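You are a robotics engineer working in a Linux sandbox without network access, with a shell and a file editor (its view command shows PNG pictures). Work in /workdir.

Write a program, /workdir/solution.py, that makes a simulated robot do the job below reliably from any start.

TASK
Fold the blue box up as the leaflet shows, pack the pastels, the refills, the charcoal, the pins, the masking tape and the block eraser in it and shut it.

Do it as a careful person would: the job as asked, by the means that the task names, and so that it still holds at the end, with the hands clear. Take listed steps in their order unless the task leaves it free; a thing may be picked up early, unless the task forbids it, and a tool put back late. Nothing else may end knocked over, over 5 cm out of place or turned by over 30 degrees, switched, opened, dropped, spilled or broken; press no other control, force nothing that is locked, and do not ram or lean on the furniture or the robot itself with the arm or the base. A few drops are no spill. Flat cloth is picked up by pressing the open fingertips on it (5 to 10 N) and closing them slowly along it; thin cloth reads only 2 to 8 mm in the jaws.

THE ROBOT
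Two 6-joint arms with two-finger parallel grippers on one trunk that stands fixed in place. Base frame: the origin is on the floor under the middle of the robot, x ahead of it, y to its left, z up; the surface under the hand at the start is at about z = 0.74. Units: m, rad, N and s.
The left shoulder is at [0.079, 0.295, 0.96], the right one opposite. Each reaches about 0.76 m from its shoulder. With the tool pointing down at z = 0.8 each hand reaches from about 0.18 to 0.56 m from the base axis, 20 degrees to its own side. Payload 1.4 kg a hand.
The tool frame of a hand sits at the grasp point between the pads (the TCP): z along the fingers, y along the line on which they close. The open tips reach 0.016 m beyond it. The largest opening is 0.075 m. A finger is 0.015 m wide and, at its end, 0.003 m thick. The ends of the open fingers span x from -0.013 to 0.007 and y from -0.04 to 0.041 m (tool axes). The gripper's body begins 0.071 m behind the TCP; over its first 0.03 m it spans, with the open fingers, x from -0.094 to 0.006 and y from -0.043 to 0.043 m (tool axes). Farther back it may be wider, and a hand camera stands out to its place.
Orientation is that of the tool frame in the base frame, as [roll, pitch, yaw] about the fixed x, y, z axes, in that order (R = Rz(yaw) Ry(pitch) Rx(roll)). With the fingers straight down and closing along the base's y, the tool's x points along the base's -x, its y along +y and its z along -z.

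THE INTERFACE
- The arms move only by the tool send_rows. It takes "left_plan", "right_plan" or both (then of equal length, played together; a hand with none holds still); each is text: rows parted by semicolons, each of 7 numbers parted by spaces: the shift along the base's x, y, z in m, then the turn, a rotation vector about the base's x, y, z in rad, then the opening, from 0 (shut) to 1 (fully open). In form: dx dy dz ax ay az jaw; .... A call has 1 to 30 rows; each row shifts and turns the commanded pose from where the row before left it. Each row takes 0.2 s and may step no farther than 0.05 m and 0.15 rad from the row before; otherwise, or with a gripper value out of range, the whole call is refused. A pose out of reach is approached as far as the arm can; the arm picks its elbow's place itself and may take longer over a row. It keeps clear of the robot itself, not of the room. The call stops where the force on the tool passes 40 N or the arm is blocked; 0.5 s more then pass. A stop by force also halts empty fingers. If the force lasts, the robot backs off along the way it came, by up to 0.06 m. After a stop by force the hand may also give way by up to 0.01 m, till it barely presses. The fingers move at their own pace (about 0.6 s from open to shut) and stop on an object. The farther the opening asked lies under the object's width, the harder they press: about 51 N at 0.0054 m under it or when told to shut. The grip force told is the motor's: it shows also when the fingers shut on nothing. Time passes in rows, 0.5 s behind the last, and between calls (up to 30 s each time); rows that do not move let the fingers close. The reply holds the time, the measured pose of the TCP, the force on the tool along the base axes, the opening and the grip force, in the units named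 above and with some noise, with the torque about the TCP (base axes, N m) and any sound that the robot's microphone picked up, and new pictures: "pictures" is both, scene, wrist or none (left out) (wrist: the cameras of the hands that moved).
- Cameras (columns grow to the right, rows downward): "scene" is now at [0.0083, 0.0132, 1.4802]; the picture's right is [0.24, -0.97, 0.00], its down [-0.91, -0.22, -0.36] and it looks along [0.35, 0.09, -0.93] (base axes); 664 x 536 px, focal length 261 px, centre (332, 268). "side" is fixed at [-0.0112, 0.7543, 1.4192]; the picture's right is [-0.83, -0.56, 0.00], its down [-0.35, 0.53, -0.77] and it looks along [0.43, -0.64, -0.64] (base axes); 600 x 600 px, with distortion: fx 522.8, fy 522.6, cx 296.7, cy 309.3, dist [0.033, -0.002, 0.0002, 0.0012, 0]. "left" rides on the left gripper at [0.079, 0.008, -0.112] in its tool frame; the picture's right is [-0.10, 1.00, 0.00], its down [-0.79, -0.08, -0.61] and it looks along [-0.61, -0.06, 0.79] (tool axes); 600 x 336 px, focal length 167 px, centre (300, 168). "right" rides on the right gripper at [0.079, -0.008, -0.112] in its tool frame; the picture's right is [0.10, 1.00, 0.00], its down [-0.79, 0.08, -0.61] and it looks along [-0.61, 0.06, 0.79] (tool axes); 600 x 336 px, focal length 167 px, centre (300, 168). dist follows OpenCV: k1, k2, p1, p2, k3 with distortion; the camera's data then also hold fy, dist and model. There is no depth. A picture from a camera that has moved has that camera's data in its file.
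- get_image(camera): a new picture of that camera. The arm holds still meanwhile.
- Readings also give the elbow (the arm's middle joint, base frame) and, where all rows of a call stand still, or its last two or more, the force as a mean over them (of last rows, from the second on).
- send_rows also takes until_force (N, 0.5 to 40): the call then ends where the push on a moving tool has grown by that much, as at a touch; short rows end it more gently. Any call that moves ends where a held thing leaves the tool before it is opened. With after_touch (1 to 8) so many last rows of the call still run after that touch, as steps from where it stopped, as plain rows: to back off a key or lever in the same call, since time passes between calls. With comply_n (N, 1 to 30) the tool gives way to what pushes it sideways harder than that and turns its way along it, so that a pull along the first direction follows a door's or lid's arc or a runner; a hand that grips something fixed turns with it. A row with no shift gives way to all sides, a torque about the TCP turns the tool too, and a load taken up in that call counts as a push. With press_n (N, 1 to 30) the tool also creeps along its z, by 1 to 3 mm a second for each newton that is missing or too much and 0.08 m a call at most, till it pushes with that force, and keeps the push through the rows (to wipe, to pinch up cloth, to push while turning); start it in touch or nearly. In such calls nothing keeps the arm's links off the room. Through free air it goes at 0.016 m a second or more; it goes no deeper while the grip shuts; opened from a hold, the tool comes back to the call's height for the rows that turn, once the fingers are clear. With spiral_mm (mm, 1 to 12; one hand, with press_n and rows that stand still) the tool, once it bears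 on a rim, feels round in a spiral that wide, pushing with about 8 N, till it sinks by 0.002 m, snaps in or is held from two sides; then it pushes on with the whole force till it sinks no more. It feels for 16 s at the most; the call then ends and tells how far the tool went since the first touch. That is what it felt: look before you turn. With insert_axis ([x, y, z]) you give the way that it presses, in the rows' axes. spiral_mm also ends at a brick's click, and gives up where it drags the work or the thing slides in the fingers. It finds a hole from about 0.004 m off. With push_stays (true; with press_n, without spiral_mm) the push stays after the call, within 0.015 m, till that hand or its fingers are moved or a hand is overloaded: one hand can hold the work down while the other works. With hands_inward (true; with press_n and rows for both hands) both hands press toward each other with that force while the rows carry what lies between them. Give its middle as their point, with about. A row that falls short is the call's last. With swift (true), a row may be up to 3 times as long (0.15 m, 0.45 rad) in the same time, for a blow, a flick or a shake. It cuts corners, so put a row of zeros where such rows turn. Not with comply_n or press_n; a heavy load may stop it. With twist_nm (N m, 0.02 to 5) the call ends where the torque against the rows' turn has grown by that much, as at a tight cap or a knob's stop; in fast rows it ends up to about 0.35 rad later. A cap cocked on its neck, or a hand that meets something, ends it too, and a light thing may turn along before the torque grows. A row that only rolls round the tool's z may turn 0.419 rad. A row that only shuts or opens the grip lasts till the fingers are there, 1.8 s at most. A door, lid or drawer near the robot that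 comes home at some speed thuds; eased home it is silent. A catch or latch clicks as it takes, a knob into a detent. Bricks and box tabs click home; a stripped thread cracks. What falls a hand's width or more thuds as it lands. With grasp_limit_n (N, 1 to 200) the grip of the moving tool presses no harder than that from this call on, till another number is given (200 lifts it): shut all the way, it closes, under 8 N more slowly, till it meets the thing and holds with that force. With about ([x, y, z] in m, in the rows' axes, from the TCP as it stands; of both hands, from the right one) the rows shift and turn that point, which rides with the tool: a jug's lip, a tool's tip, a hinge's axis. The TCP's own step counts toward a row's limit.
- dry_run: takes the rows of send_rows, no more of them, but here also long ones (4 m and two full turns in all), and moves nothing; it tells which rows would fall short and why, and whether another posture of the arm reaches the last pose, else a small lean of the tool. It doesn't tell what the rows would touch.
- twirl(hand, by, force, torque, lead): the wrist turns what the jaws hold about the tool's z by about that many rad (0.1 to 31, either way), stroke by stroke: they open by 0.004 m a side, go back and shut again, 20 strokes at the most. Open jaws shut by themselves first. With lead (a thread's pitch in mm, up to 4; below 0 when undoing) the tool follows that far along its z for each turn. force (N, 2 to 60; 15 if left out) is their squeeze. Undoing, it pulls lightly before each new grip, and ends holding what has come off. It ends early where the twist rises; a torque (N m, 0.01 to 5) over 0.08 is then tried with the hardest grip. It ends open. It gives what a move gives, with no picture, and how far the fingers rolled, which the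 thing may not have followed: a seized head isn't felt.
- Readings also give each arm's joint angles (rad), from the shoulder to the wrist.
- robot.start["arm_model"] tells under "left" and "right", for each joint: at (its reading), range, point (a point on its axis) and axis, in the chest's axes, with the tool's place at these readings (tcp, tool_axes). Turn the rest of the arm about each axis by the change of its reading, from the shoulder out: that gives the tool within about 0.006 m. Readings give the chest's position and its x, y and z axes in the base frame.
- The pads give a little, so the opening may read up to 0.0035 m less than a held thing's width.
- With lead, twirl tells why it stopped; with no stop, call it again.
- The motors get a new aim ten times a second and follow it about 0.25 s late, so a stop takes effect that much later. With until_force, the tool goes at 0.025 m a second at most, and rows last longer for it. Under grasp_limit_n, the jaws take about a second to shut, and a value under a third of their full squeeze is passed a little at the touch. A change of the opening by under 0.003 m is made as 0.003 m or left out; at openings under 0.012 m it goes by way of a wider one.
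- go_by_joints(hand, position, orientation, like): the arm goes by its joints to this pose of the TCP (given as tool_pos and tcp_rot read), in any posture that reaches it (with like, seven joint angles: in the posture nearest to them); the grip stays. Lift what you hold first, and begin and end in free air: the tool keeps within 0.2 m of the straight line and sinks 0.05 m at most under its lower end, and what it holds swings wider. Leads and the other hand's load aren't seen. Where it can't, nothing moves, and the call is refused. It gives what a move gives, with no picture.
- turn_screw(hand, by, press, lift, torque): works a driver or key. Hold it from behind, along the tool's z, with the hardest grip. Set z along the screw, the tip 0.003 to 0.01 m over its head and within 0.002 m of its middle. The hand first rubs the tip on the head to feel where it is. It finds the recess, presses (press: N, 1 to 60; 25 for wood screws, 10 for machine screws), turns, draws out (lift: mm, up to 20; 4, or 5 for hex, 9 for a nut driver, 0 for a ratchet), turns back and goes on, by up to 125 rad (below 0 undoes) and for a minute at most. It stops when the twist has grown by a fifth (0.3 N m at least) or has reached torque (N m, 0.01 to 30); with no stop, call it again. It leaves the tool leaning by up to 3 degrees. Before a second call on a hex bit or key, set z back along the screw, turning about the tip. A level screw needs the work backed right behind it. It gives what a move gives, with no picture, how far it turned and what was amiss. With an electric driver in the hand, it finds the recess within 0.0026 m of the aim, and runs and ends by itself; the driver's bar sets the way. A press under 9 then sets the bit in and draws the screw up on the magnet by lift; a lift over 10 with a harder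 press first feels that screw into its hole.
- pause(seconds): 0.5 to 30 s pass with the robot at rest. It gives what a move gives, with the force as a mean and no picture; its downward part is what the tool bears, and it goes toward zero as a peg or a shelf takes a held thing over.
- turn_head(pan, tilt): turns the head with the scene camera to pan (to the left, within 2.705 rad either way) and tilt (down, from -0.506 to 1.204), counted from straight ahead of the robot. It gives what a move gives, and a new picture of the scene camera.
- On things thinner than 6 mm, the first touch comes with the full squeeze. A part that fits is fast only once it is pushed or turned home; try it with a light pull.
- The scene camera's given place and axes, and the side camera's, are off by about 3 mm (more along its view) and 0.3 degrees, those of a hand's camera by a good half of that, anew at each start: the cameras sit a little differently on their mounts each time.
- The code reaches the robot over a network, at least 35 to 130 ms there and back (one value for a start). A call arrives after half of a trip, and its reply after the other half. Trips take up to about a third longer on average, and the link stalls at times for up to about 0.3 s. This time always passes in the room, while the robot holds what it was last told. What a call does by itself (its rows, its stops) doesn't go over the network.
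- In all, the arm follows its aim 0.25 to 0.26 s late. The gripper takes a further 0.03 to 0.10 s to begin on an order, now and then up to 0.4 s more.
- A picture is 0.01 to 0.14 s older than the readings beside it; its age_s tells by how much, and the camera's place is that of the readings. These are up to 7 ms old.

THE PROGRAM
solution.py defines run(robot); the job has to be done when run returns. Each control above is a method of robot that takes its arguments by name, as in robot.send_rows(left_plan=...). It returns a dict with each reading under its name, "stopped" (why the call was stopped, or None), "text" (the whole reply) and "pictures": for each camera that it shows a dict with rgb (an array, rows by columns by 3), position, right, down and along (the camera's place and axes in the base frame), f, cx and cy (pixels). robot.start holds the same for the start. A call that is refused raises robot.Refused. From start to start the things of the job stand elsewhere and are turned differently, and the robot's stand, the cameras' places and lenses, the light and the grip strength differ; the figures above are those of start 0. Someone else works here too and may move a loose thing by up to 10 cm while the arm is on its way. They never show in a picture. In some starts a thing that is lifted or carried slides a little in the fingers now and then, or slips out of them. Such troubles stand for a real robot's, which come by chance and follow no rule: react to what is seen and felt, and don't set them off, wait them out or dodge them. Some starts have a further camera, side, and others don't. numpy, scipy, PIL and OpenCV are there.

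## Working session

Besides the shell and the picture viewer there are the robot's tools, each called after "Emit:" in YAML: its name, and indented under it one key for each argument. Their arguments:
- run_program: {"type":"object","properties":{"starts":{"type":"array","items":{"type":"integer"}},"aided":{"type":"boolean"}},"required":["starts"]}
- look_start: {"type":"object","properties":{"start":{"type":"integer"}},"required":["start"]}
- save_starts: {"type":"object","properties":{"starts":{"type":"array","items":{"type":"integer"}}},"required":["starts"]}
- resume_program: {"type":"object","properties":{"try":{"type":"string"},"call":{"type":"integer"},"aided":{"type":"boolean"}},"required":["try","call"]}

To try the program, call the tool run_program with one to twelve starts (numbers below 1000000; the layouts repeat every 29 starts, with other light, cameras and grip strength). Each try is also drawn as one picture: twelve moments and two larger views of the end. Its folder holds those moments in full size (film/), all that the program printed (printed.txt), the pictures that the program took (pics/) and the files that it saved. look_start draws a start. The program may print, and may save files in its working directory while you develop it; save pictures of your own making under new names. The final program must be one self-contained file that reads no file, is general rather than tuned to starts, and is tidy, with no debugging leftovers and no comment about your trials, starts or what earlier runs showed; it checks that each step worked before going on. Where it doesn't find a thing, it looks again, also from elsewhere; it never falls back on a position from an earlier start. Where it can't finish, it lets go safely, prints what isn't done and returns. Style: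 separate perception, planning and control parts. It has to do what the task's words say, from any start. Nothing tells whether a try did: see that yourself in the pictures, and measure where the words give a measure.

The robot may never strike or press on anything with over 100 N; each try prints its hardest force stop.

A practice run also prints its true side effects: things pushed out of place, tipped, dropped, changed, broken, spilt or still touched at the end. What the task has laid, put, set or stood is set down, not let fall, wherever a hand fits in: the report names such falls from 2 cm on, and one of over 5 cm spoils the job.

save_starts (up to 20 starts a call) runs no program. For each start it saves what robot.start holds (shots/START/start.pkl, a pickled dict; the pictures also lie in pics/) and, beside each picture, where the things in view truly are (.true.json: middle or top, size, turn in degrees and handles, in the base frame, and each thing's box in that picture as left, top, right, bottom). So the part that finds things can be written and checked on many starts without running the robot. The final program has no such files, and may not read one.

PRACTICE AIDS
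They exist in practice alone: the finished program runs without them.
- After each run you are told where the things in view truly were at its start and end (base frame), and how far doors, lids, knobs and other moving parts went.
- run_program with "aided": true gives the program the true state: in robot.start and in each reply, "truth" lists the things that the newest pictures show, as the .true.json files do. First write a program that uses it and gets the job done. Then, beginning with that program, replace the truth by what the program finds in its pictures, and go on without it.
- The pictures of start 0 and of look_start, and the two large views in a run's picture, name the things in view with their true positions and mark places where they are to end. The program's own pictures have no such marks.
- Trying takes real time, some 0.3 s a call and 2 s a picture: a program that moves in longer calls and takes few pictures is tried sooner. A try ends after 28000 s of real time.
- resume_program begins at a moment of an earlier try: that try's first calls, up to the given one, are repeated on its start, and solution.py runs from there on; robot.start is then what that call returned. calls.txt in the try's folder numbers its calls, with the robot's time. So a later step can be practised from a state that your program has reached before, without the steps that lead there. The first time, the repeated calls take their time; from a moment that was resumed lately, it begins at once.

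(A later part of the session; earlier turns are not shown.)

View /workdir/tmp/a.png

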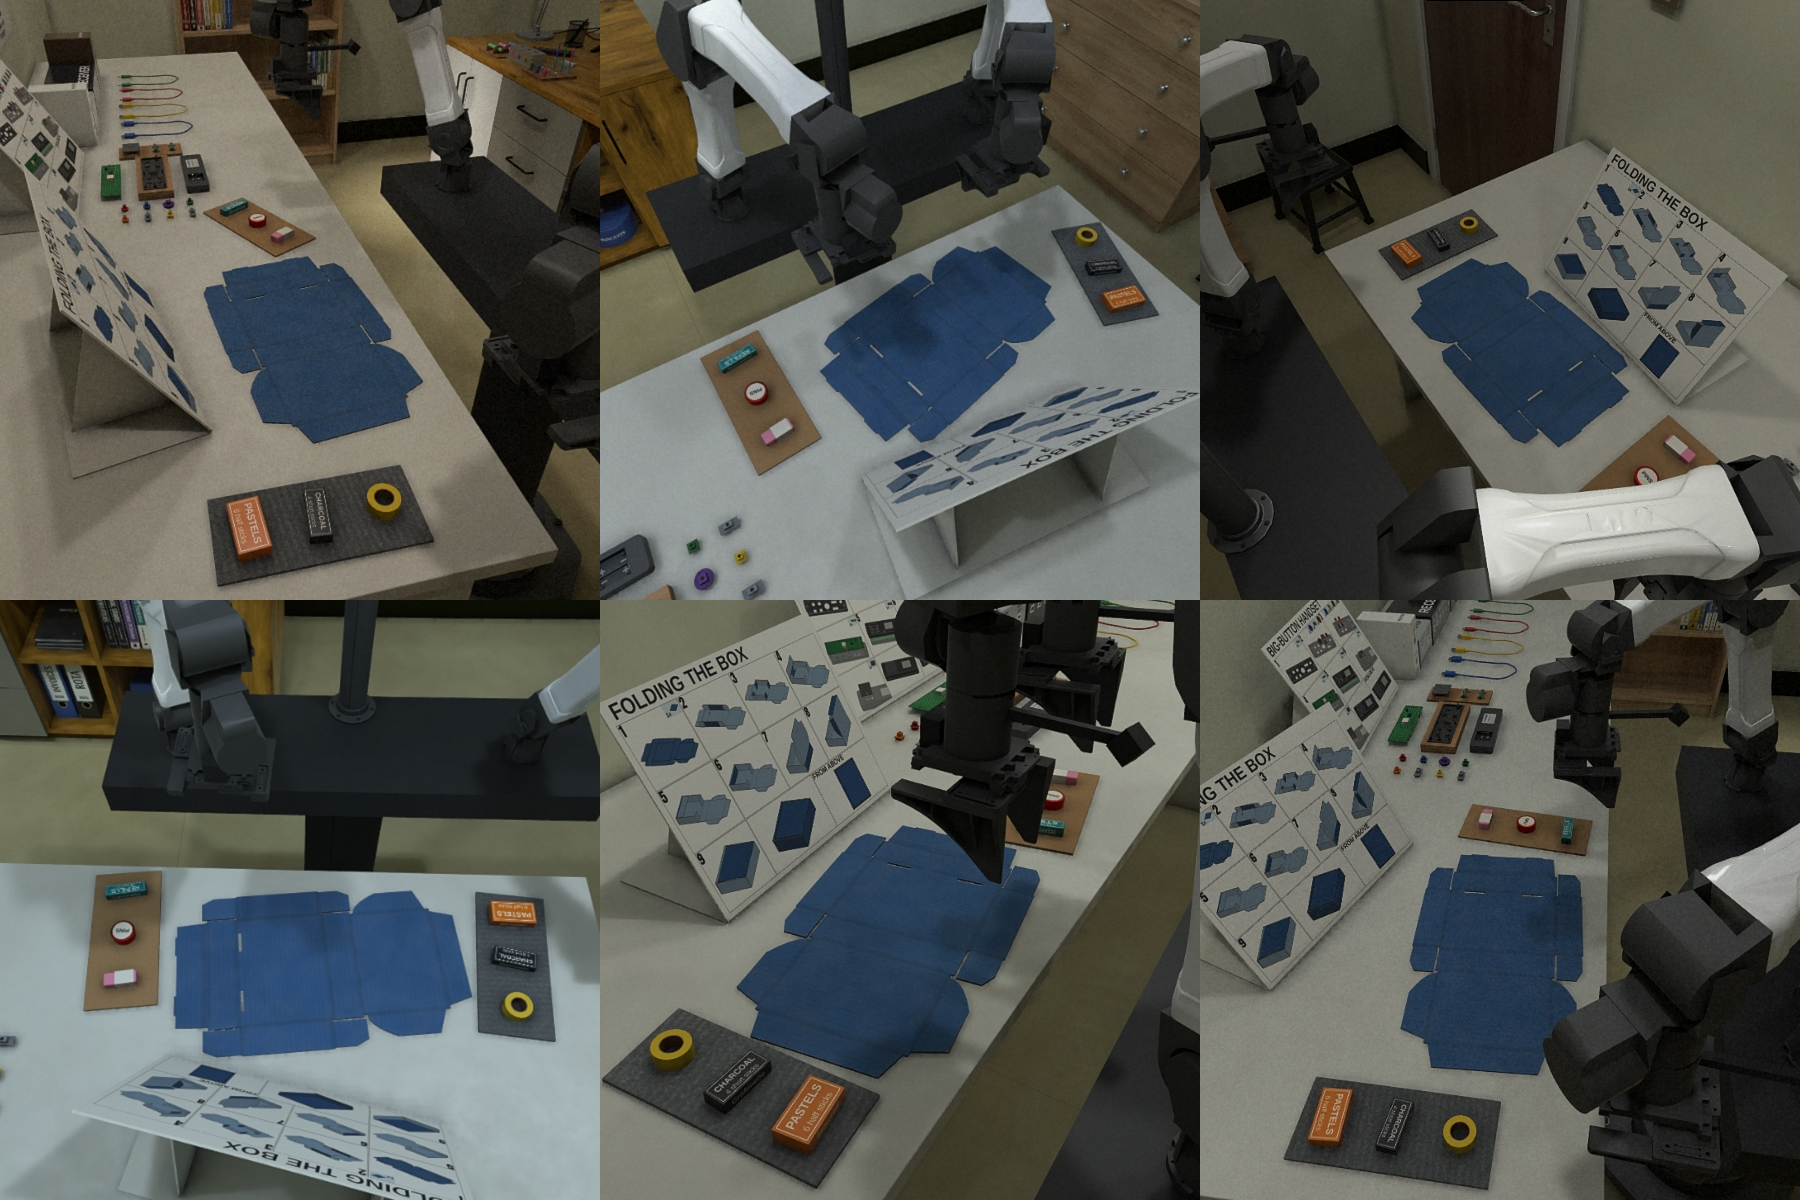

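View /workdir/tmp/b.png

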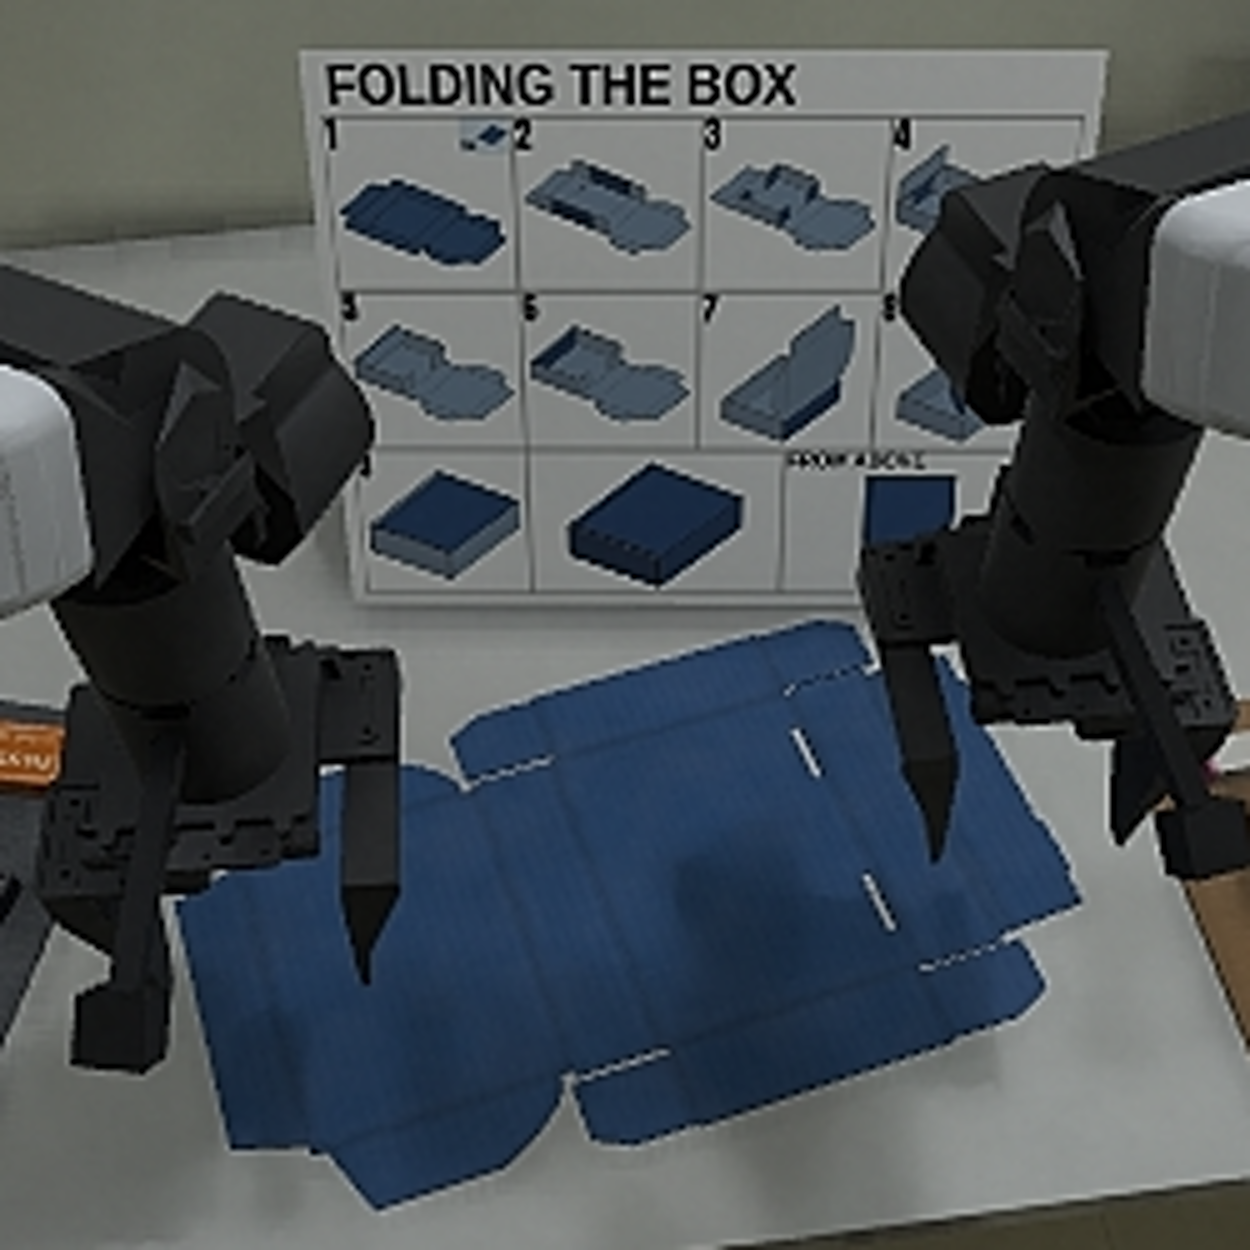

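```bash
mkdir -p /workdir/dev; cd /workdir; cat > dev/base.py <<'EOF'
import numpy as np, cv2, pickle, time
from scipy.spatial.transform import Rotation as Rot
from scipy.optimize import least_squares
np.set_printoptions(precision=4, suppress=True, linewidth=200)
D=np.pi/180
def rv(v): return Rot.from_rotvec(v).as_matrix()
def Rx(a): return rv([a,0,0])
def Ry(a): return rv([0,a,0])
def Rz(a): return rv([0,0,a])
def logR(R): return Rot.from_matrix(R).as_rotvec()
def rpy(a): return Rot.from_euler('xyz',a).as_matrix()
DOWN=np.diag([-1.,1,-1])
def unit(v): v=np.asarray(v,float); return v/np.linalg.norm(v)
JI=[0,1,3,4,5,6]
class Kin:
    def __init__(s,m,chest,axes):
        A=np.array(axes).T; c=np.array(chest)
        s.at=np.array(m['at'])[JI]; s.rng=np.array(m['range'])[JI]
        s.pt=np.array(m['point'])[JI]@A.T+c; ax=np.array(m['axis'])[JI]@A.T
        s.ax=ax/np.linalg.norm(ax,axis=1)[:,None]
        s.p=A@np.array(m['tcp'])+c; s.R=Rot.from_matrix(A@np.array(m['tool_axes']).T).as_matrix()
    def fk(s,q,full=False):
        R=np.eye(3); t=np.zeros(3); P=[];A=[]
        for i in range(6):
            P.append(R@s.pt[i]+t); A.append(R@s.ax[i])
            Ri=cv2.Rodrigues(s.ax[i]*(q[i]-s.at[i]))[0]
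            t=R@(s.pt[i]-Ri@s.pt[i])+t; R=R@Ri
        p=R@s.p+t
        return (p,R@s.R,np.array(P),np.array(A)) if full else (p,R@s.R)
    def jac(s,q):
        p,R,P,A=s.fk(q,True)
        return p,R,np.vstack([np.cross(A,p-P).T,A.T])
    def ik(s,p,R,q0=None,n=60):
        q=np.array(s.at if q0 is None else q0,float)
        for i in range(n):
            pp,RR,J=s.jac(q)
            e=np.r_[p-pp,0.2*cv2.Rodrigues(R@RR.T)[0].ravel()]; J[3:]*=0.2
            if np.linalg.norm(e)<2e-5: break
            d=np.linalg.solve(J.T@J+2e-5*np.eye(6),J.T@e)
            q=np.clip(q+d*min(1,0.4/max(abs(d).max(),1e-9)),s.rng[:,0],s.rng[:,1])
        return q,np.linalg.norm(e)
class Rig:
    def __init__(s,robot):
        s.r=robot; s.last=robot.start; s.log=[]
        st=robot.start
        s.cmd={h:list(s.pose(h)) for h in('left','right')}
        s.jaw={h:min(1,st[h+'_finger_gap']/0.075) for h in('left','right')}
        if 'arm_model' in st: s.kin={h:Kin(st['arm_model'][h],st['chest position'],st['chest axes']) for h in('left','right')}
    def pose(s,h): return np.array(s.last[h+'_tool_pos']),rpy(s.last[h+'_tcp_rot'])
    def q(s,h): return np.array(s.last[h+'_joint angles'])[JI]
    def keep(s,r,tag=''):
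        s.last=dict(s.last); s.last.update(r)
        s.log.append(dict(r,cmd={h:[x.copy() for x in s.cmd[h]] for h in s.cmd},tag=tag))
        return r
    def go(s,left=None,right=None,step=0.03,ang=0.14,hold=0,tag='',**kw):
        W={h:w for h,w in(('left',left),('right',right)) if w is not None}
        W={h:(w if isinstance(w,list) else [w]) for h,w in W.items()}
        n=max(len(w) for w in W.values()); rows={h:[] for h in W}
        for i in range(n):
            seg={}; k=1
            for h,w in W.items():
                p,R,j=w[min(i,len(w)-1)]
                p=s.cmd[h][0] if p is None else np.array(p,float); R=s.cmd[h][1] if R is None else R; j=s.jaw[h] if j is None else j
                dp=p-s.cmd[h][0]; da=logR(R@s.cmd[h][1].T); seg[h]=(dp,da,j)
                k=max(k,int(np.ceil(max(np.linalg.norm(dp)/step,np.linalg.norm(da)/ang)-1e-9)))
                s.cmd[h]=[p,R]; s.jaw[h]=j
            for h,(dp,da,j) in seg.items(): rows[h]+=[np.r_[dp/k,da/k,j]]*k
        for h in W: rows[h]+=[np.r_[np.zeros(6),s.jaw[h]]]*hold
        N=len(next(iter(rows.values())))
        for a in range(0,N,30):
            k2=dict(kw)
            if a+30<N: k2.pop('pictures',None)
            r=s.r.send_rows(**{h+'_plan':'; '.join(' '.join('%.5f'%x for x in row) for row in rr[a:a+30]) for h,rr in rows.items()},**k2)
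            s.keep(r,tag)
            if r['stopped']: print('STOP',tag,r['stopped']); break
        return r
    def show(s,tag='',hs=('left','right')):
        for h in hs:
            p,R=s.pose(h)
            print(tag,h,'t%.1f'%s.last['time_s'],'p',p,'e_mm',np.round(1e3*(p-s.cmd[h][0]),1),'e_deg',np.round(logR(R@s.cmd[h][1].T)/D,1),'F',s.last[h+'_ft_force'],'gap',s.last[h+'_finger_gap'])
    def pic(s,c,tag=''): return s.keep(s.r.get_image(camera=c),tag)
    def save(s): pickle.dump([s.r.start]+s.log,open('log.pkl','wb'))
EOF
cat > dev/e1.py <<'EOF'
def run(robot):
    g=Rig(robot)
    try:
        g.show('start')
        r=g.go(left=(None,None,None),right=(None,None,None)); print(r['text']); print(r.keys()); g.show('zero')
        r=g.go(left=(None,None,None),right=(None,None,None)); g.show('zero')
        g.go(left=([0.25,0.45,1.0],DOWN,1),right=([0.25,-0.45,1.0],DOWN,1)); g.show('park')
        r=g.pic('scene'); print(r['text']); print(r.keys()); print(r.get('truth'))
        r=g.go(left=(None,None,None),right=(None,None,None)); g.show('zero')
        r=g.go(left=(None,None,None),right=(None,None,None)); g.show('zero')
        for p,a,yaw in [([0.40,-0.20,0.90],0,20),([0.45,-0.15,0.87],10,20),([0.45,-0.05,0.87],20,20),([0.45,0.05,0.87],20,30),([0.45,0.12,0.87],30,30),
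                    ([0.55,0.03,0.95],70,10),([0.60,0.03,0.98],70,10),([0.60,-0.05,0.98],70,10),([0.60,-0.13,0.98],70,10),([0.58,-0.13,0.92],70,10),([0.58,-0.05,0.92],70,10),([0.58,0.03,0.92],70,10)]:
            R=Rz(yaw*D)@Ry(-a*D)@DOWN
            print(g.kin['right'].ik(np.array(p),R,g.q('right')))
            r=g.go(right=(p,R,1),pictures='wrist'); g.show('v',['right'])
        print(r['text'])
        g.pic('side')
    finally: g.save()
EOF
cat dev/base.py dev/e1.py > solution.py
```

```text
(no output)
```

Emit:
run_program:
  starts: [11]
  aided: true

```text
start 11: the program ran to its end; ended at 23 s after 19 calls; force stops 0; side effects: none; picture: runs/003_start11/film.png
truly, at the start (base frame, m): blue box middle [0.442, -0.112, 0.741], turned 6.0 degrees; pastels middle [0.335, 0.273, 0.753], turned -92.0 degrees; blue box inside top [0.442, -0.111, 0.743], turned 6.0 degrees; refills middle [0.307, -0.39, 0.753], turned -79.0 degrees; charcoal middle [0.42, 0.265, 0.753], turned -102.0 degrees; pins middle [0.392, -0.38, 0.753], turned -89.0 degrees; masking tape middle [0.504, 0.256, 0.754], turned -93.0 degrees; block eraser middle [0.476, -0.37, 0.753], turned -80.0 degrees; blue box left front ear middle [0.334, -0.225, 0.741], turned to -0.0 degrees (shut 90.0, open 0.0); blue box left side middle [0.323, -0.126, 0.741], turned to 0.0 degrees (shut 90.0, open 0.0); felt pad middle [0.42, 0.265, 0.742], turned -96.0 degrees; blue box left back ear middle [0.312, -0.029, 0.741], turned to 0.0 degrees (shut 90.0, open 0.0); blue box front wall middle [0.453, -0.21, 0.741], turned to -0.0 degrees (shut 90.0, open 0.0); blue box wall top middle [0.456, -0.236, 0.741], turned to -0.0 degrees (shut 90.0, open 0.0); blue box inner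 wall middle [0.459, -0.262, 0.741], turned to 0.0 degrees (shut 90.0, open 0.0); cork pad middle [0.392, -0.38, 0.742], turned -83.0 degrees
truly, at the end (base frame, m): blue box middle [0.442, -0.112, 0.741], turned 6.0 degrees; pastels middle [0.335, 0.273, 0.753], turned -92.0 degrees; blue box inside top [0.442, -0.111, 0.743], turned 6.0 degrees; refills middle [0.307, -0.39, 0.753], turned -79.0 degrees; charcoal middle [0.42, 0.265, 0.753], turned -102.0 degrees; pins middle [0.392, -0.38, 0.753], turned -89.0 degrees; masking tape middle [0.504, 0.256, 0.754], turned -93.0 degrees; block eraser middle [0.476, -0.37, 0.753], turned -80.0 degrees; blue box right back ear middle [0.55, -0.002, 0.741], turned to 0.0 degrees (shut 90.0, open 0.0); blue box right lid wing middle [0.53, 0.092, 0.741], turned to 0.0 degrees (shut 90.0, open 0.0); box leaflet middle [0.733, -0.095, 0.873], turned -102.0 degrees; blue box right side middle [0.562, -0.099, 0.741], turned to 0.0 degrees (shut 90.0, open 0.0); blue box back wall middle [0.431, -0.015, 0.741], turned to -0.0 degrees (shut 90.0, open 0.0); blue box lid middle [0.421, 0.077, 0.741], turned to 0.0 degrees (shut 90.0, open 0.0); blue box lid flap middle [0.411, 0.164, 0.741], turned to 0.0 degrees (shut 90.0, open 0.0); blue box right front ear middle [0.573, -0.198, 0.741], turned to -0.0 degrees (shut 90.0, open 0.0)
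truly, parts that move: blue box left front ear turns from 90 (shut) to 0 (open) degrees: -0 at the start, -0 to -0 on the way, -0 at the end; blue box left side turns from 90 (shut) to 0 (open) degrees: 0 at the start, 0 to 0 on the way, 0 at the end; blue box left back ear turns from 90 (shut) to 0 (open) degrees: 0 at the start, 0 to 0 on the way, 0 at the end; blue box front wall turns from 90 (shut) to 0 (open) degrees: -0 at the start, -0 to -0 on the way, -0 at the end; blue box wall top turns from 90 (shut) to 0 (open) degrees: -0 at the start, -0 to -0 on the way, -0 at the end; blue box inner wall turns from 90 (shut) to 0 (open) degrees: 0 at the start, 0 to 0 on the way, 0 at the end; blue box lid flap turns from 90 (shut) to 0 (open) degrees: 0 at the start, 0 to 0 on the way, 0 at the end; blue box right front ear turns from 90 (shut) to 0 (open) degrees: -0 at the start, -0 to -0 on the way, -0 at the end
, 0.8115, 0.8262, 1.7305, 0.2827]), np.float64(1.2895478002405396e-06))
v right t14.1 p [0.4458 0.1162 0.8706] e_mm [-4.2 -3.8  0.6] e_deg [-0.4  0.8  1.2] F [-7.2, -8.2, -0.2] gap 0.075
(array([ 0.7162,  0.5888,  1.6394, -0.2558,  2.0765,  0.2028]), np.float64(2.437111068861006e-07))
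v right t15.9 p [0.5447 0.0277 0.9385] e_mm [ -5.3  -2.3 -11.5] e_deg [-1.   2.5  0.6] F [5.6, 5.6, -1.3] gap 0.075
(array([ 0.6511,  0.6978,  1.3363, -0.0747,  2.0164,  0.1746]), np.float64(2.532786664155324e-07))
v right t17.0 p [0.6013 0.0297 0.9887] e_mm [ 1.3 -0.3  8.7] e_deg [ 1.7 -1.9 -0.5] F [-5.7, -5.0, -0.7] gap 0.075
(array([ 0.5123,  0.5273,  1.6194, -0.2078,  1.8874,  0.1194]), np.float64(3.2973392593636334e-07))
v right t18.2 p [ 0.5982 -0.0528  0.9725] e_mm [-1.8 -2.8 -7.5] e_deg [-0.4  1.  -0.9] F [5.8, 3.2, -0.4] gap 0.075
(array([ 0.3481,  0.4084,  1.8026, -0.2864,  1.7337,  0.0598]), np.float64(1.701246355941835e-07))
v right t19.4 p [ 0.5983 -0.1323  0.9744] e_mm [-1.7 -2.3 -5.6] e_deg [-0.1  1.  -1. ] F [7.6, 2.6, -0.7] gap 0.075
(array([ 0.3648,  0.4609,  1.9984, -0.5337,  1.7494,  0.0657]), np.float64(7.056081156758231e-08))
v right t20.7 p [ 0.5751 -0.1308  0.9149] e_mm [-4.9 -0.8 -5.1] e_deg [-0.2  1.5  0.4] F [0.3, -1.2, 3.0] gap 0.075
(array([ 0.5344,  0.5686,  1.8177, -0.4447,  1.9081,  0.1279]), np.float64(1.6549965335874993e-07))
v right t21.9 p [ 0.5806 -0.0475  0.9224] e_mm [0.6 2.5 2.4] e_deg [ 0.3 -1.2  1.3] F [-6.0, -2.8, 0.9] gap 0.075
(array([ 0.6759,  0.7192,  1.5511, -0.3062,  2.0393,  0.1852]), np.float64(3.272948046227664e-07))
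v right t23.1 p [0.5812 0.0301 0.9233] e_mm [1.2 0.1 3.3] e_deg [ 0.5 -1.2  1.3] F [-5.6, -4.5, 1.2] gap 0.075
time_s: 23.1
left_tool_pos: [0.2518, 0.4516, 0.9995]
left_tcp_rot: [3.14, -0.003, -3.129]
left_ft_force: [2.0, 0.8, 0.5]
left_wrist_torque: [0.07, -0.02, 0.05]
left_finger_gap: 0.075
left_grip_force: 0.1
left_joint angles: [-0.571, 0.035, 0.0, 1.714, 1.395, 1.574, -0.559]
left_elbow: [0.0851, 0.3161, 1.224]
right_tool_pos: [0.5812, 0.0301, 0.9233]
right_tcp_rot: [3.129, 1.243, -2.957]
right_ft_force: [-5.6, -4.5, 1.2]
right_wrist_torque: [-0.02, -0.11, 0.02]
right_finger_gap: 0.075
right_grip_force: 0.1
right_joint angles: [0.67, 0.71, 0.0, 1.574, -0.349, 2.016, 0.168]
right_elbow: [0.2109, -0.1811, 1.1601]
right joints allow a turn about the tool's z of: [1.745, -2.269]
chest position: [-0.0001, -0.0, 0.96]
chest axes: [[1.0, 0.0, 0.0], [0.0, 1.0, 0.0], [0.0, 0.0, 1.0]]
head pan, tilt: [-0.063, 1.047]
```

```bash
cd /workdir; ls -R runs/003_start11 | head -70; head -c 6000 runs/003_start11/printed.txt; cat runs/003_start11/calls.txt | cut -c1-150 | head
```

```text
runs/003_start11:
calls.txt
film
film.png
log.pkl
pics
printed.txt
solution.py

runs/003_start11/film:
00_0s.png
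01_0s.png
02_4s.png
03_4s.png
04_10s.png
05_10s.png
06_16s.png
07_16s.png
08_22s.png
09_22s.png
10_23s.png
11_23s.png

runs/003_start11/pics:
000_left.json
000_left.png
000_right.json
000_right.png
000_scene.json
000_scene.png
000_side.json
000_side.png
004_scene.json
004_scene.png
007_right.json
007_right.png
008_right.json
008_right.png
010_right.json
010_right.png
011_right.json
011_right.png
012_right.json
012_right.png
013_right.json
013_right.png
015_right.json
015_right.png
016_right.json
016_right.png
017_right.json
017_right.png
018_right.json
018_right.png
019_right.json
019_right.png
021_right.json
021_right.png
022_side.json
022_side.png
start left t0.0 p [0.3602 0.4742 0.9515] e_mm [0. 0. 0.] e_deg [0. 0. 0.] F [-0.8, -0.8, 0.2] gap 0.075
start right t0.0 p [ 0.2812 -0.1809  1.0276] e_mm [0. 0. 0.] e_deg [0. 0. 0.] F [0.4, -0.2, -0.8] gap 0.075
time_s: 0.8
left_tool_pos: [0.3602, 0.4743, 0.9516]
left_tcp_rot: [3.131, 0.005, -3.131]
left_ft_force: [-0.9, 1.2, 0.0]
left_mean force: [-0.29, -0.32, -0.33]
left_wrist_torque: [-0.01, -0.01, 0.02]
left_finger_gap: 0.075
left_grip_force: 0.0
left_joint angles: [-0.466, 0.436, 0.0, 1.403, 1.293, 1.578, -0.456]
left_elbow: [0.178, 0.3589, 1.1991]
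right_tool_pos: [0.2812, -0.1808, 1.0276]
right_tcp_rot: [3.134, 0.005, -3.129]
right_ft_force: [0.2, 0.3, 0.5]
right_mean force: [0.25, 0.0, 0.11]
right_wrist_torque: [0.0, -0.02, 0.01]
right_finger_gap: 0.075
right_grip_force: 0.0
right_joint angles: [0.421, 0.079, 0.0, 1.552, 1.503, 1.566, 0.408]
right_elbow: [0.0972, -0.2829, 1.2231]
left joints allow a turn about the tool's z of: [1.571, -2.618]
right joints allow a turn about the tool's z of: [1.571, -2.618]
chest position: [-0.0001, -0.0, 0.96]
chest axes: [[1.0, 0.0, 0.0], [0.0, 1.0, 0.0], [0.0, 0.0, 1.0]]
head pan, tilt: [-0.063, 1.047]
dict_keys(['stopped', 'text', 'time_s', 'left_tool_pos', 'left_tcp_rot', 'left_ft_force', 'left_mean force', 'left_wrist_torque', 'left_finger_gap', 'left_grip_force', 'left_joint angles', 'left_elbow', 'right_tool_pos', 'right_tcp_rot', 'right_ft_force', 'right_mean force', 'right_wrist_torque', 'right_finger_gap', 'right_grip_force', 'right_joint angles', 'right_elbow', "left joints allow a turn about the tool's z of", "right joints allow a turn about the tool's z of", 'chest position', 'chest axes', 'head pan, tilt', 'truth', 'pictures'])
zero left t0.8 p [0.3602 0.4743 0.9516] e_mm [0.  0.1 0.1] e_deg [0. 0. 0.] F [-0.9, 1.2, 0.0] gap 0.075
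zero right t0.8 p [ 0.2812 -0.1808  1.0276] e_mm [0.  0.1 0. ] e_deg [ 0.  -0.1  0.1] F [0.2, 0.3, 0.5] gap 0.075
zero left t1.6 p [0.3602 0.4743 0.9516] e_mm [0.  0.1 0.1] e_deg [0. 0. 0.] F [-0.9, 0.4, -0.1] gap 0.075
zero right t1.6 p [ 0.2812 -0.1808  1.0276] e_mm [0.  0.1 0. ] e_deg [ 0.  -0.1  0.1] F [0.0, 0.2, -0.5] gap 0.075
park left t4.2 p [0.2532 0.4522 0.9994] e_mm [ 3.2  2.2 -0.6] e_deg [0.4 0.1 0.8] F [4.9, 2.6, 2.1] gap 0.075
park right t4.2 p [ 0.2501 -0.4493  1.0012] e_mm [0.1 0.7 1.2] e_deg [ 0.1  0.3 -1.2] F [-3.4, 2.3, -3.0] gap 0.075
taken
dict_keys(['stopped', 'text', 'taken', 'truth', 'pictures'])
[{'name': 'blue box', 'centre': [0.442, -0.112, 0.741], 'size': [0.193, 0.148, 0.003], 'yaw': 6.0, 'tilt': 0, 'foot_top_z': [0.74, 0.743]}, {'name': 'pastels', 'centre': [0.335, 0.273, 0.753], 'size': [0.072, 0.04, 0.017], 'yaw': -92.0, 'tilt': 0, 'foot_top_z': [0.745, 0.762]}, {'name': 'blue box inside', 'top': [0.442, -0.111, 0.743], 'size': [0.166, 0.111], 'yaw': 6.0}, {'name': 'refills', 'centre': [0.307, -0.39, 0.753], 'size': [0.07, 0.02, 0.016], 'yaw': -79.0, 'tilt': 0, 'foot_top_z': [0.745, 0.761]}, {'name': 'charcoal', 'centre': [0.42, 0.265, 0.753], 'size': [0.068, 0.028, 0.016], 'yaw': -102.0, 'tilt': 0, 'foot_top_z': [0.745, 0.761]}, {'name': 'pins', 'centre': [0.392, -0.38, 0.753], 'size': [0.04, 0.04, 0.017], 'yaw': -89.0, 'tilt': 0, 'foot_top_z': [0.745, 0.762]}, {'name': 'masking tape', 'centre': [0.504, 0.256, 0.754], 'size': [0.041, 0.041, 0.018], 'yaw': -93.0, 'tilt': 0, 'foot_top_z': [0.745, 0.763]}, {'name': 'block eraser', 'centre': [0.476, -0.37, 0.753], 'size': [0.052, 0.022, 0.016], 'yaw': -80.0, 'tilt': 0, 'foot_top_z': [0.745, 0.761]}, {'name': 'cork pad', 'centre': [0.392, -0.38, 0.742], 'size': [0.116, 0.26, 0.005], 'yaw': -83.0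, 'tilt': 0, 'foot_top_z': [0.74, 0.745]}, {'name': 'blue box left front ear', 'centre': [0.334, -0.225, 0.741], 'handles': [[0.346, -0.247, 0.741]], 'moves': 'turns', 'axis': [-0.99, -0.11, 0.0], 'pivot': [0.33, -0.196, 0.741], 'now': -0.0, 'shut_open': [90.0, 0.0]}, {'name': 'felt pad', 'centre': [0.42, 0.265, 0.742], 'size': [0.116, 0.26, 0.005], 'yaw': -96.0, 'tilt': 0, 'foot_top_z': [0.74, 0.745]}, {'name': 'blue box inner wall', 'centre': [0.459, -0.262, 0.741], 'handles': [[0.461, -0.277, 0.741]], 'moves': 'turns', 'axis': [-0.99, -0.11, 0.0], 'pivot': [0.456, -0.239, 0.741], 'now': 0.0, 'shut_open': [90.0, 0.0]}, {'name': 'blue box wall top', 'centre': [0.456, -0.236, 0.741], 'moves': 'turns', 'axis': [-0.99, -0.11, 0.0], 'pivot': [0.456, -0.233, 0.741], 'now': -0.0, 'shut_open': [90.0, 0.0]}, {'name': 'blue box front wall', 'centre': [0.453, -0.21, 0.741], 'moves': 'turns', 'axis': [-0.99, -0.11, 0.0], 'pivot': [0.45, -0.186, 0.741], 'now': -0.0, 'shut_open': [90.0, 0.0]}, {'name': 'blue box left side', 'centre': [0.323, -0.126, 0.741], 'moves': 'turns', 'axis': [-0.11, 0.99, 0.0], 'pivot': [0.346, -0.123, 0.741], 'now': 0.0, 'shut_open': [90.0, 0.0]}, {'name': 'blue box lid flap', 'centre': [0.411, 0.164, 0.741], 'handles': [[0.41, 0.176, 0.741]], 'moves': 'turns', 'axis': [0.99, 0.11, 0.0], 'pivot': [0.413, 0.145, 0.741], 'now': 0.0, 'shut_open': [90.0, 0.0]}]
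zero left t5.2 p [0.2524 0.4519 0.9995] e_mm [ 2.4  1.9 -0.5] e_deg [0.2 0.2 0.7] F [4.8, 2.1, 1.6] gap 0.075
zero right t5.2 p [ 0.2496 -0.4508  1.0011] e_mm [-0.4 -0.8  1.1] e_deg [ 0.1  0.3 -0.4] F [-1.9, 1.1, -0.3] gap 0.075
zero left t6.0 p [0.2523 0.4519 0.9995] e_mm [ 2.3  1.9 -0.5] e_deg [0.2 0.2 0.7] F [4.8, 1.8, 1.4] gap 0.075
zero right t6.0 p [ 0.2497 -0.4508  1.0011] e_mm [-0.3 -0.8  1.1] e_deg [ 0.1  0.3 -0.4] F [-2.2, 2.1, 0.0] gap 0.075
(array([ 0.293 ,  0.5192,  1.4865,  1.1358,  1.5708, -0.0562]), np.float64(7.8316360287506e-07))
v right t8.8 p [ 0.3986 -0.2026  0.9004] e_mm [-1.4 -2.6  0.4] e_deg [0.2 0.2 0.7] F [-5.1, -2.3, -1.0] gap 0.075
(array([0.3666, 0.6252, 1.4245, 0.9173, 1.5738, 0.0171]), np.float64(1.265260957007586e-08))
v right t10.0 p [ 0.445  -0.1523  0.8715] e_mm [-5.  -2.3  1.5] e_deg [-0.2  1.   1. ] F [-7.5, -2.2, -0.1] gap 0.075
(array([0.5776, 0.6439, 1.407 , 0.7499, 1.6483, 0.215 ]), np.float64(4.079538644874321e-07))
v right t11.4 1 0.8 s send_rows
2 1.6 s send_rows
3 4.2 s send_rows
4 4.3 s get_image
5 5.2 s send_rows
6 6.0 s send_rows
7 8.8 s send_rows
8 10.0 s send_rows
9 11.4 s send_rows
10 12.8 s send_rows
```

```bash
cd /workdir; cat > dev/mont.py <<'EOF'
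import sys,cv2,numpy as np,glob,os
# mont.py out cols scale [crop x0,y0,x1,y1] files...
out=sys.argv[1]; cols=int(sys.argv[2]); sc=float(sys.argv[3]); a=sys.argv[4:]
crop=None
if ',' in a[0] and not a[0].endswith('.png'): crop=[int(x) for x in a[0].split(',')]; a=a[1:]
ims=[]
for f in a:
    im=cv2.imread(f)
    if crop: im=im[crop[1]:crop[3],crop[0]:crop[2]]
    gam=float(os.environ.get('G',0.7))
    im=(255*(im/255.)**gam).astype(np.uint8)
    im=cv2.resize(im,None,fx=sc,fy=sc,interpolation=cv2.INTER_CUBIC if sc>1 else cv2.INTER_AREA)
    cv2.putText(im,os.path.basename(f)[:-4] if not os.environ.get('L') else f.split('/')[-3][-10:]+' '+os.path.basename(f)[:-4],(3,14),0,0.5,(0,255,255),1)
    ims.append(im)
H=max(i.shape[0] for i in ims); W=max(i.shape[1] for i in ims)
rows=(len(ims)+cols-1)//cols
g=np.zeros((rows*H,cols*W,3),np.uint8)
for k,im in enumerate(ims): g[k//cols*H:k//cols*H+im.shape[0],k%cols*W:k%cols*W+im.shape[1]]=im
cv2.imwrite(out,g)
EOF
P=runs/003_start11/pics; python3 dev/mont.py tmp/a.png 3 1 $P/0{07,08,10,11,12,13,15,16,17,18,19,21}_right.png
```

```text
(no output)
```

View /workdir/tmp/a.png

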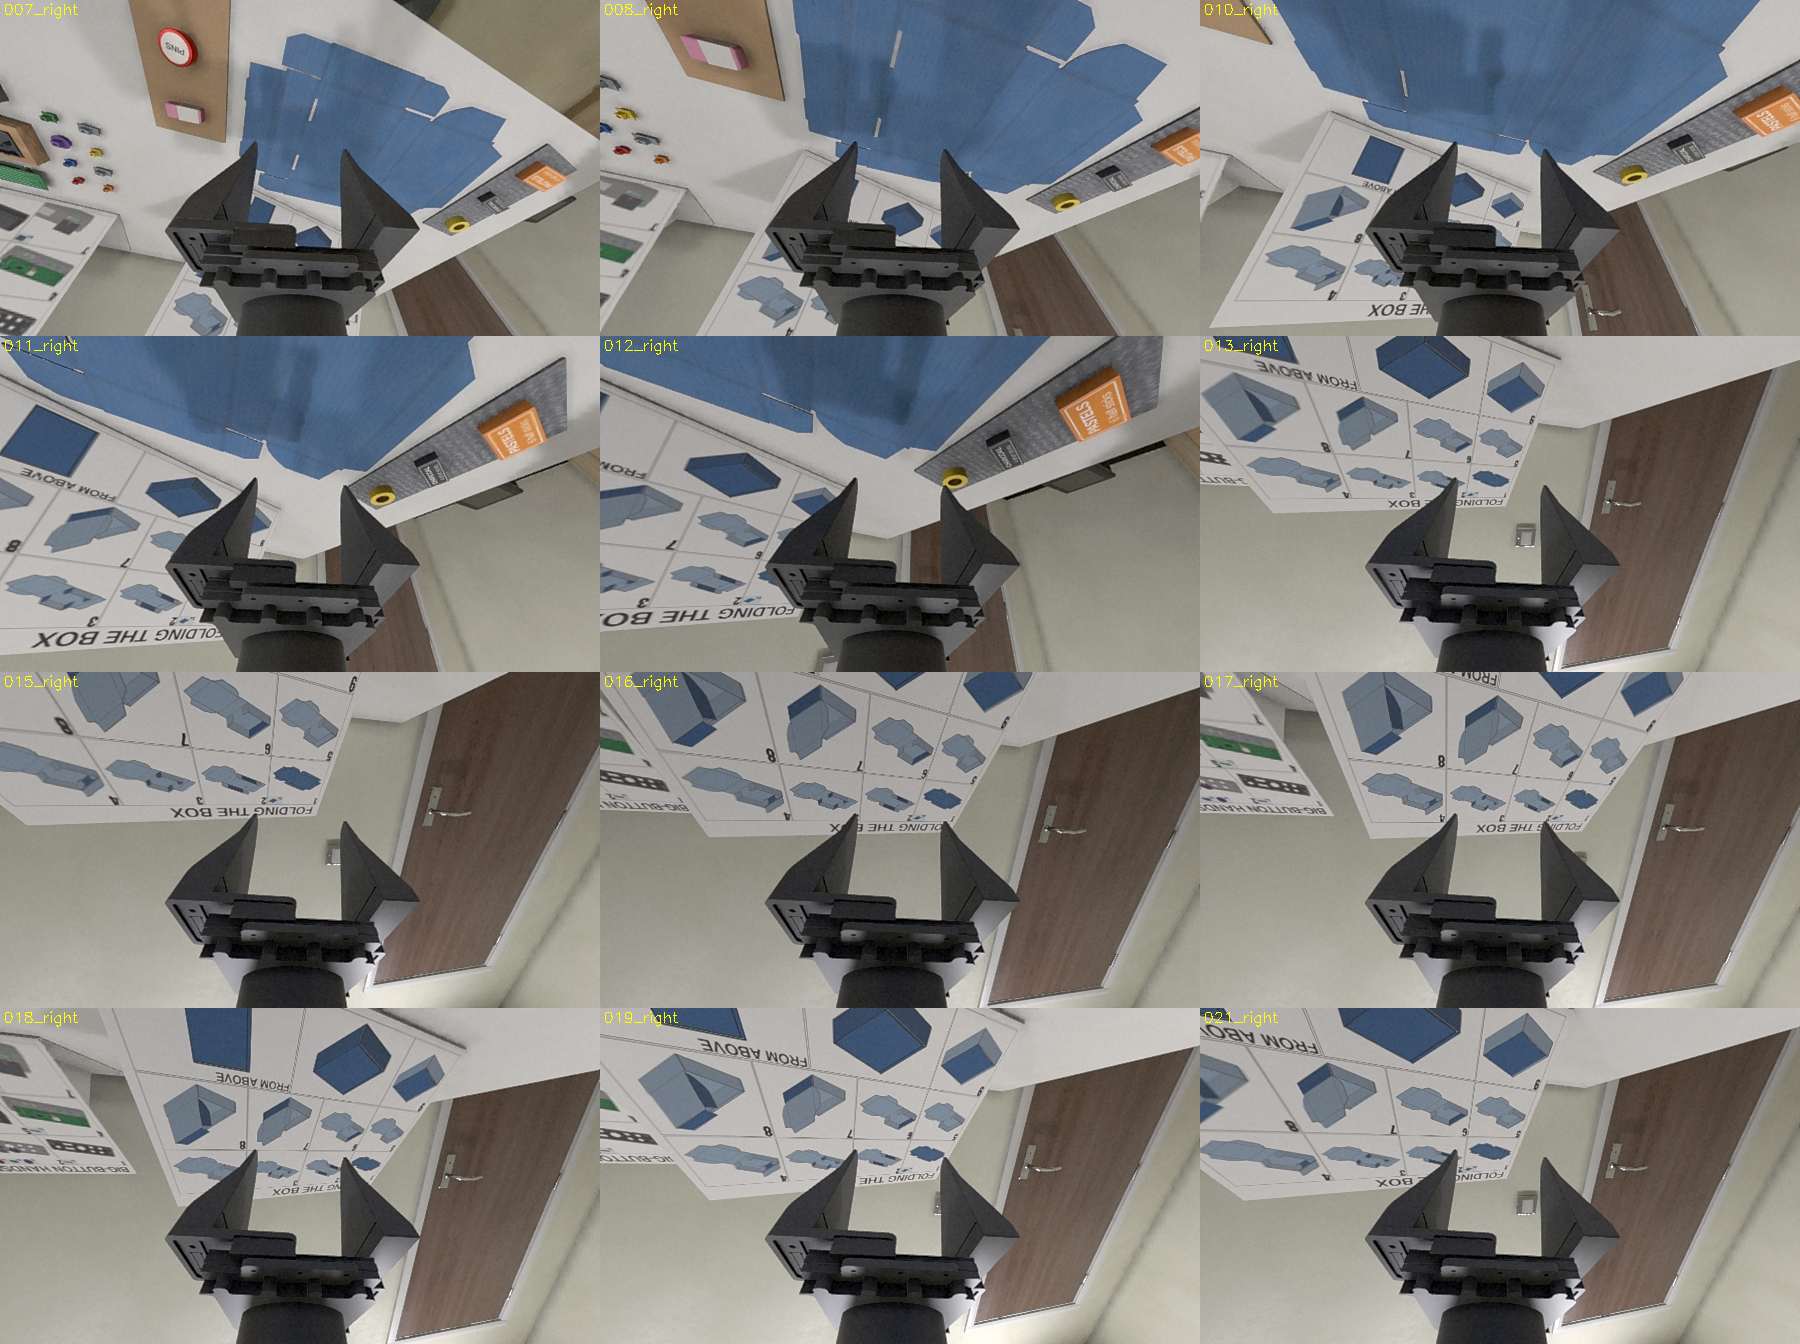

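```bash
cd /workdir; python3 -c "
import cv2,numpy as np
P='runs/003_start11/pics/'
a=cv2.imread(P+'015_right.png')[0:160,0:380][::-1,::-1]
b=cv2.imread(P+'019_right.png')[0:190,0:430][::-1,::-1]
a=cv2.resize(a,(1520,640),interpolation=cv2.INTER_CUBIC); b=cv2.resize(b,(1520,672),interpolation=cv2.INTER_CUBIC)
g=np.vstack([a,b]); g=np.clip(g*1.5,0,255).astype(np.uint8)
cv2.imwrite('tmp/a.png',g)
"
```

```text
(no output)
```

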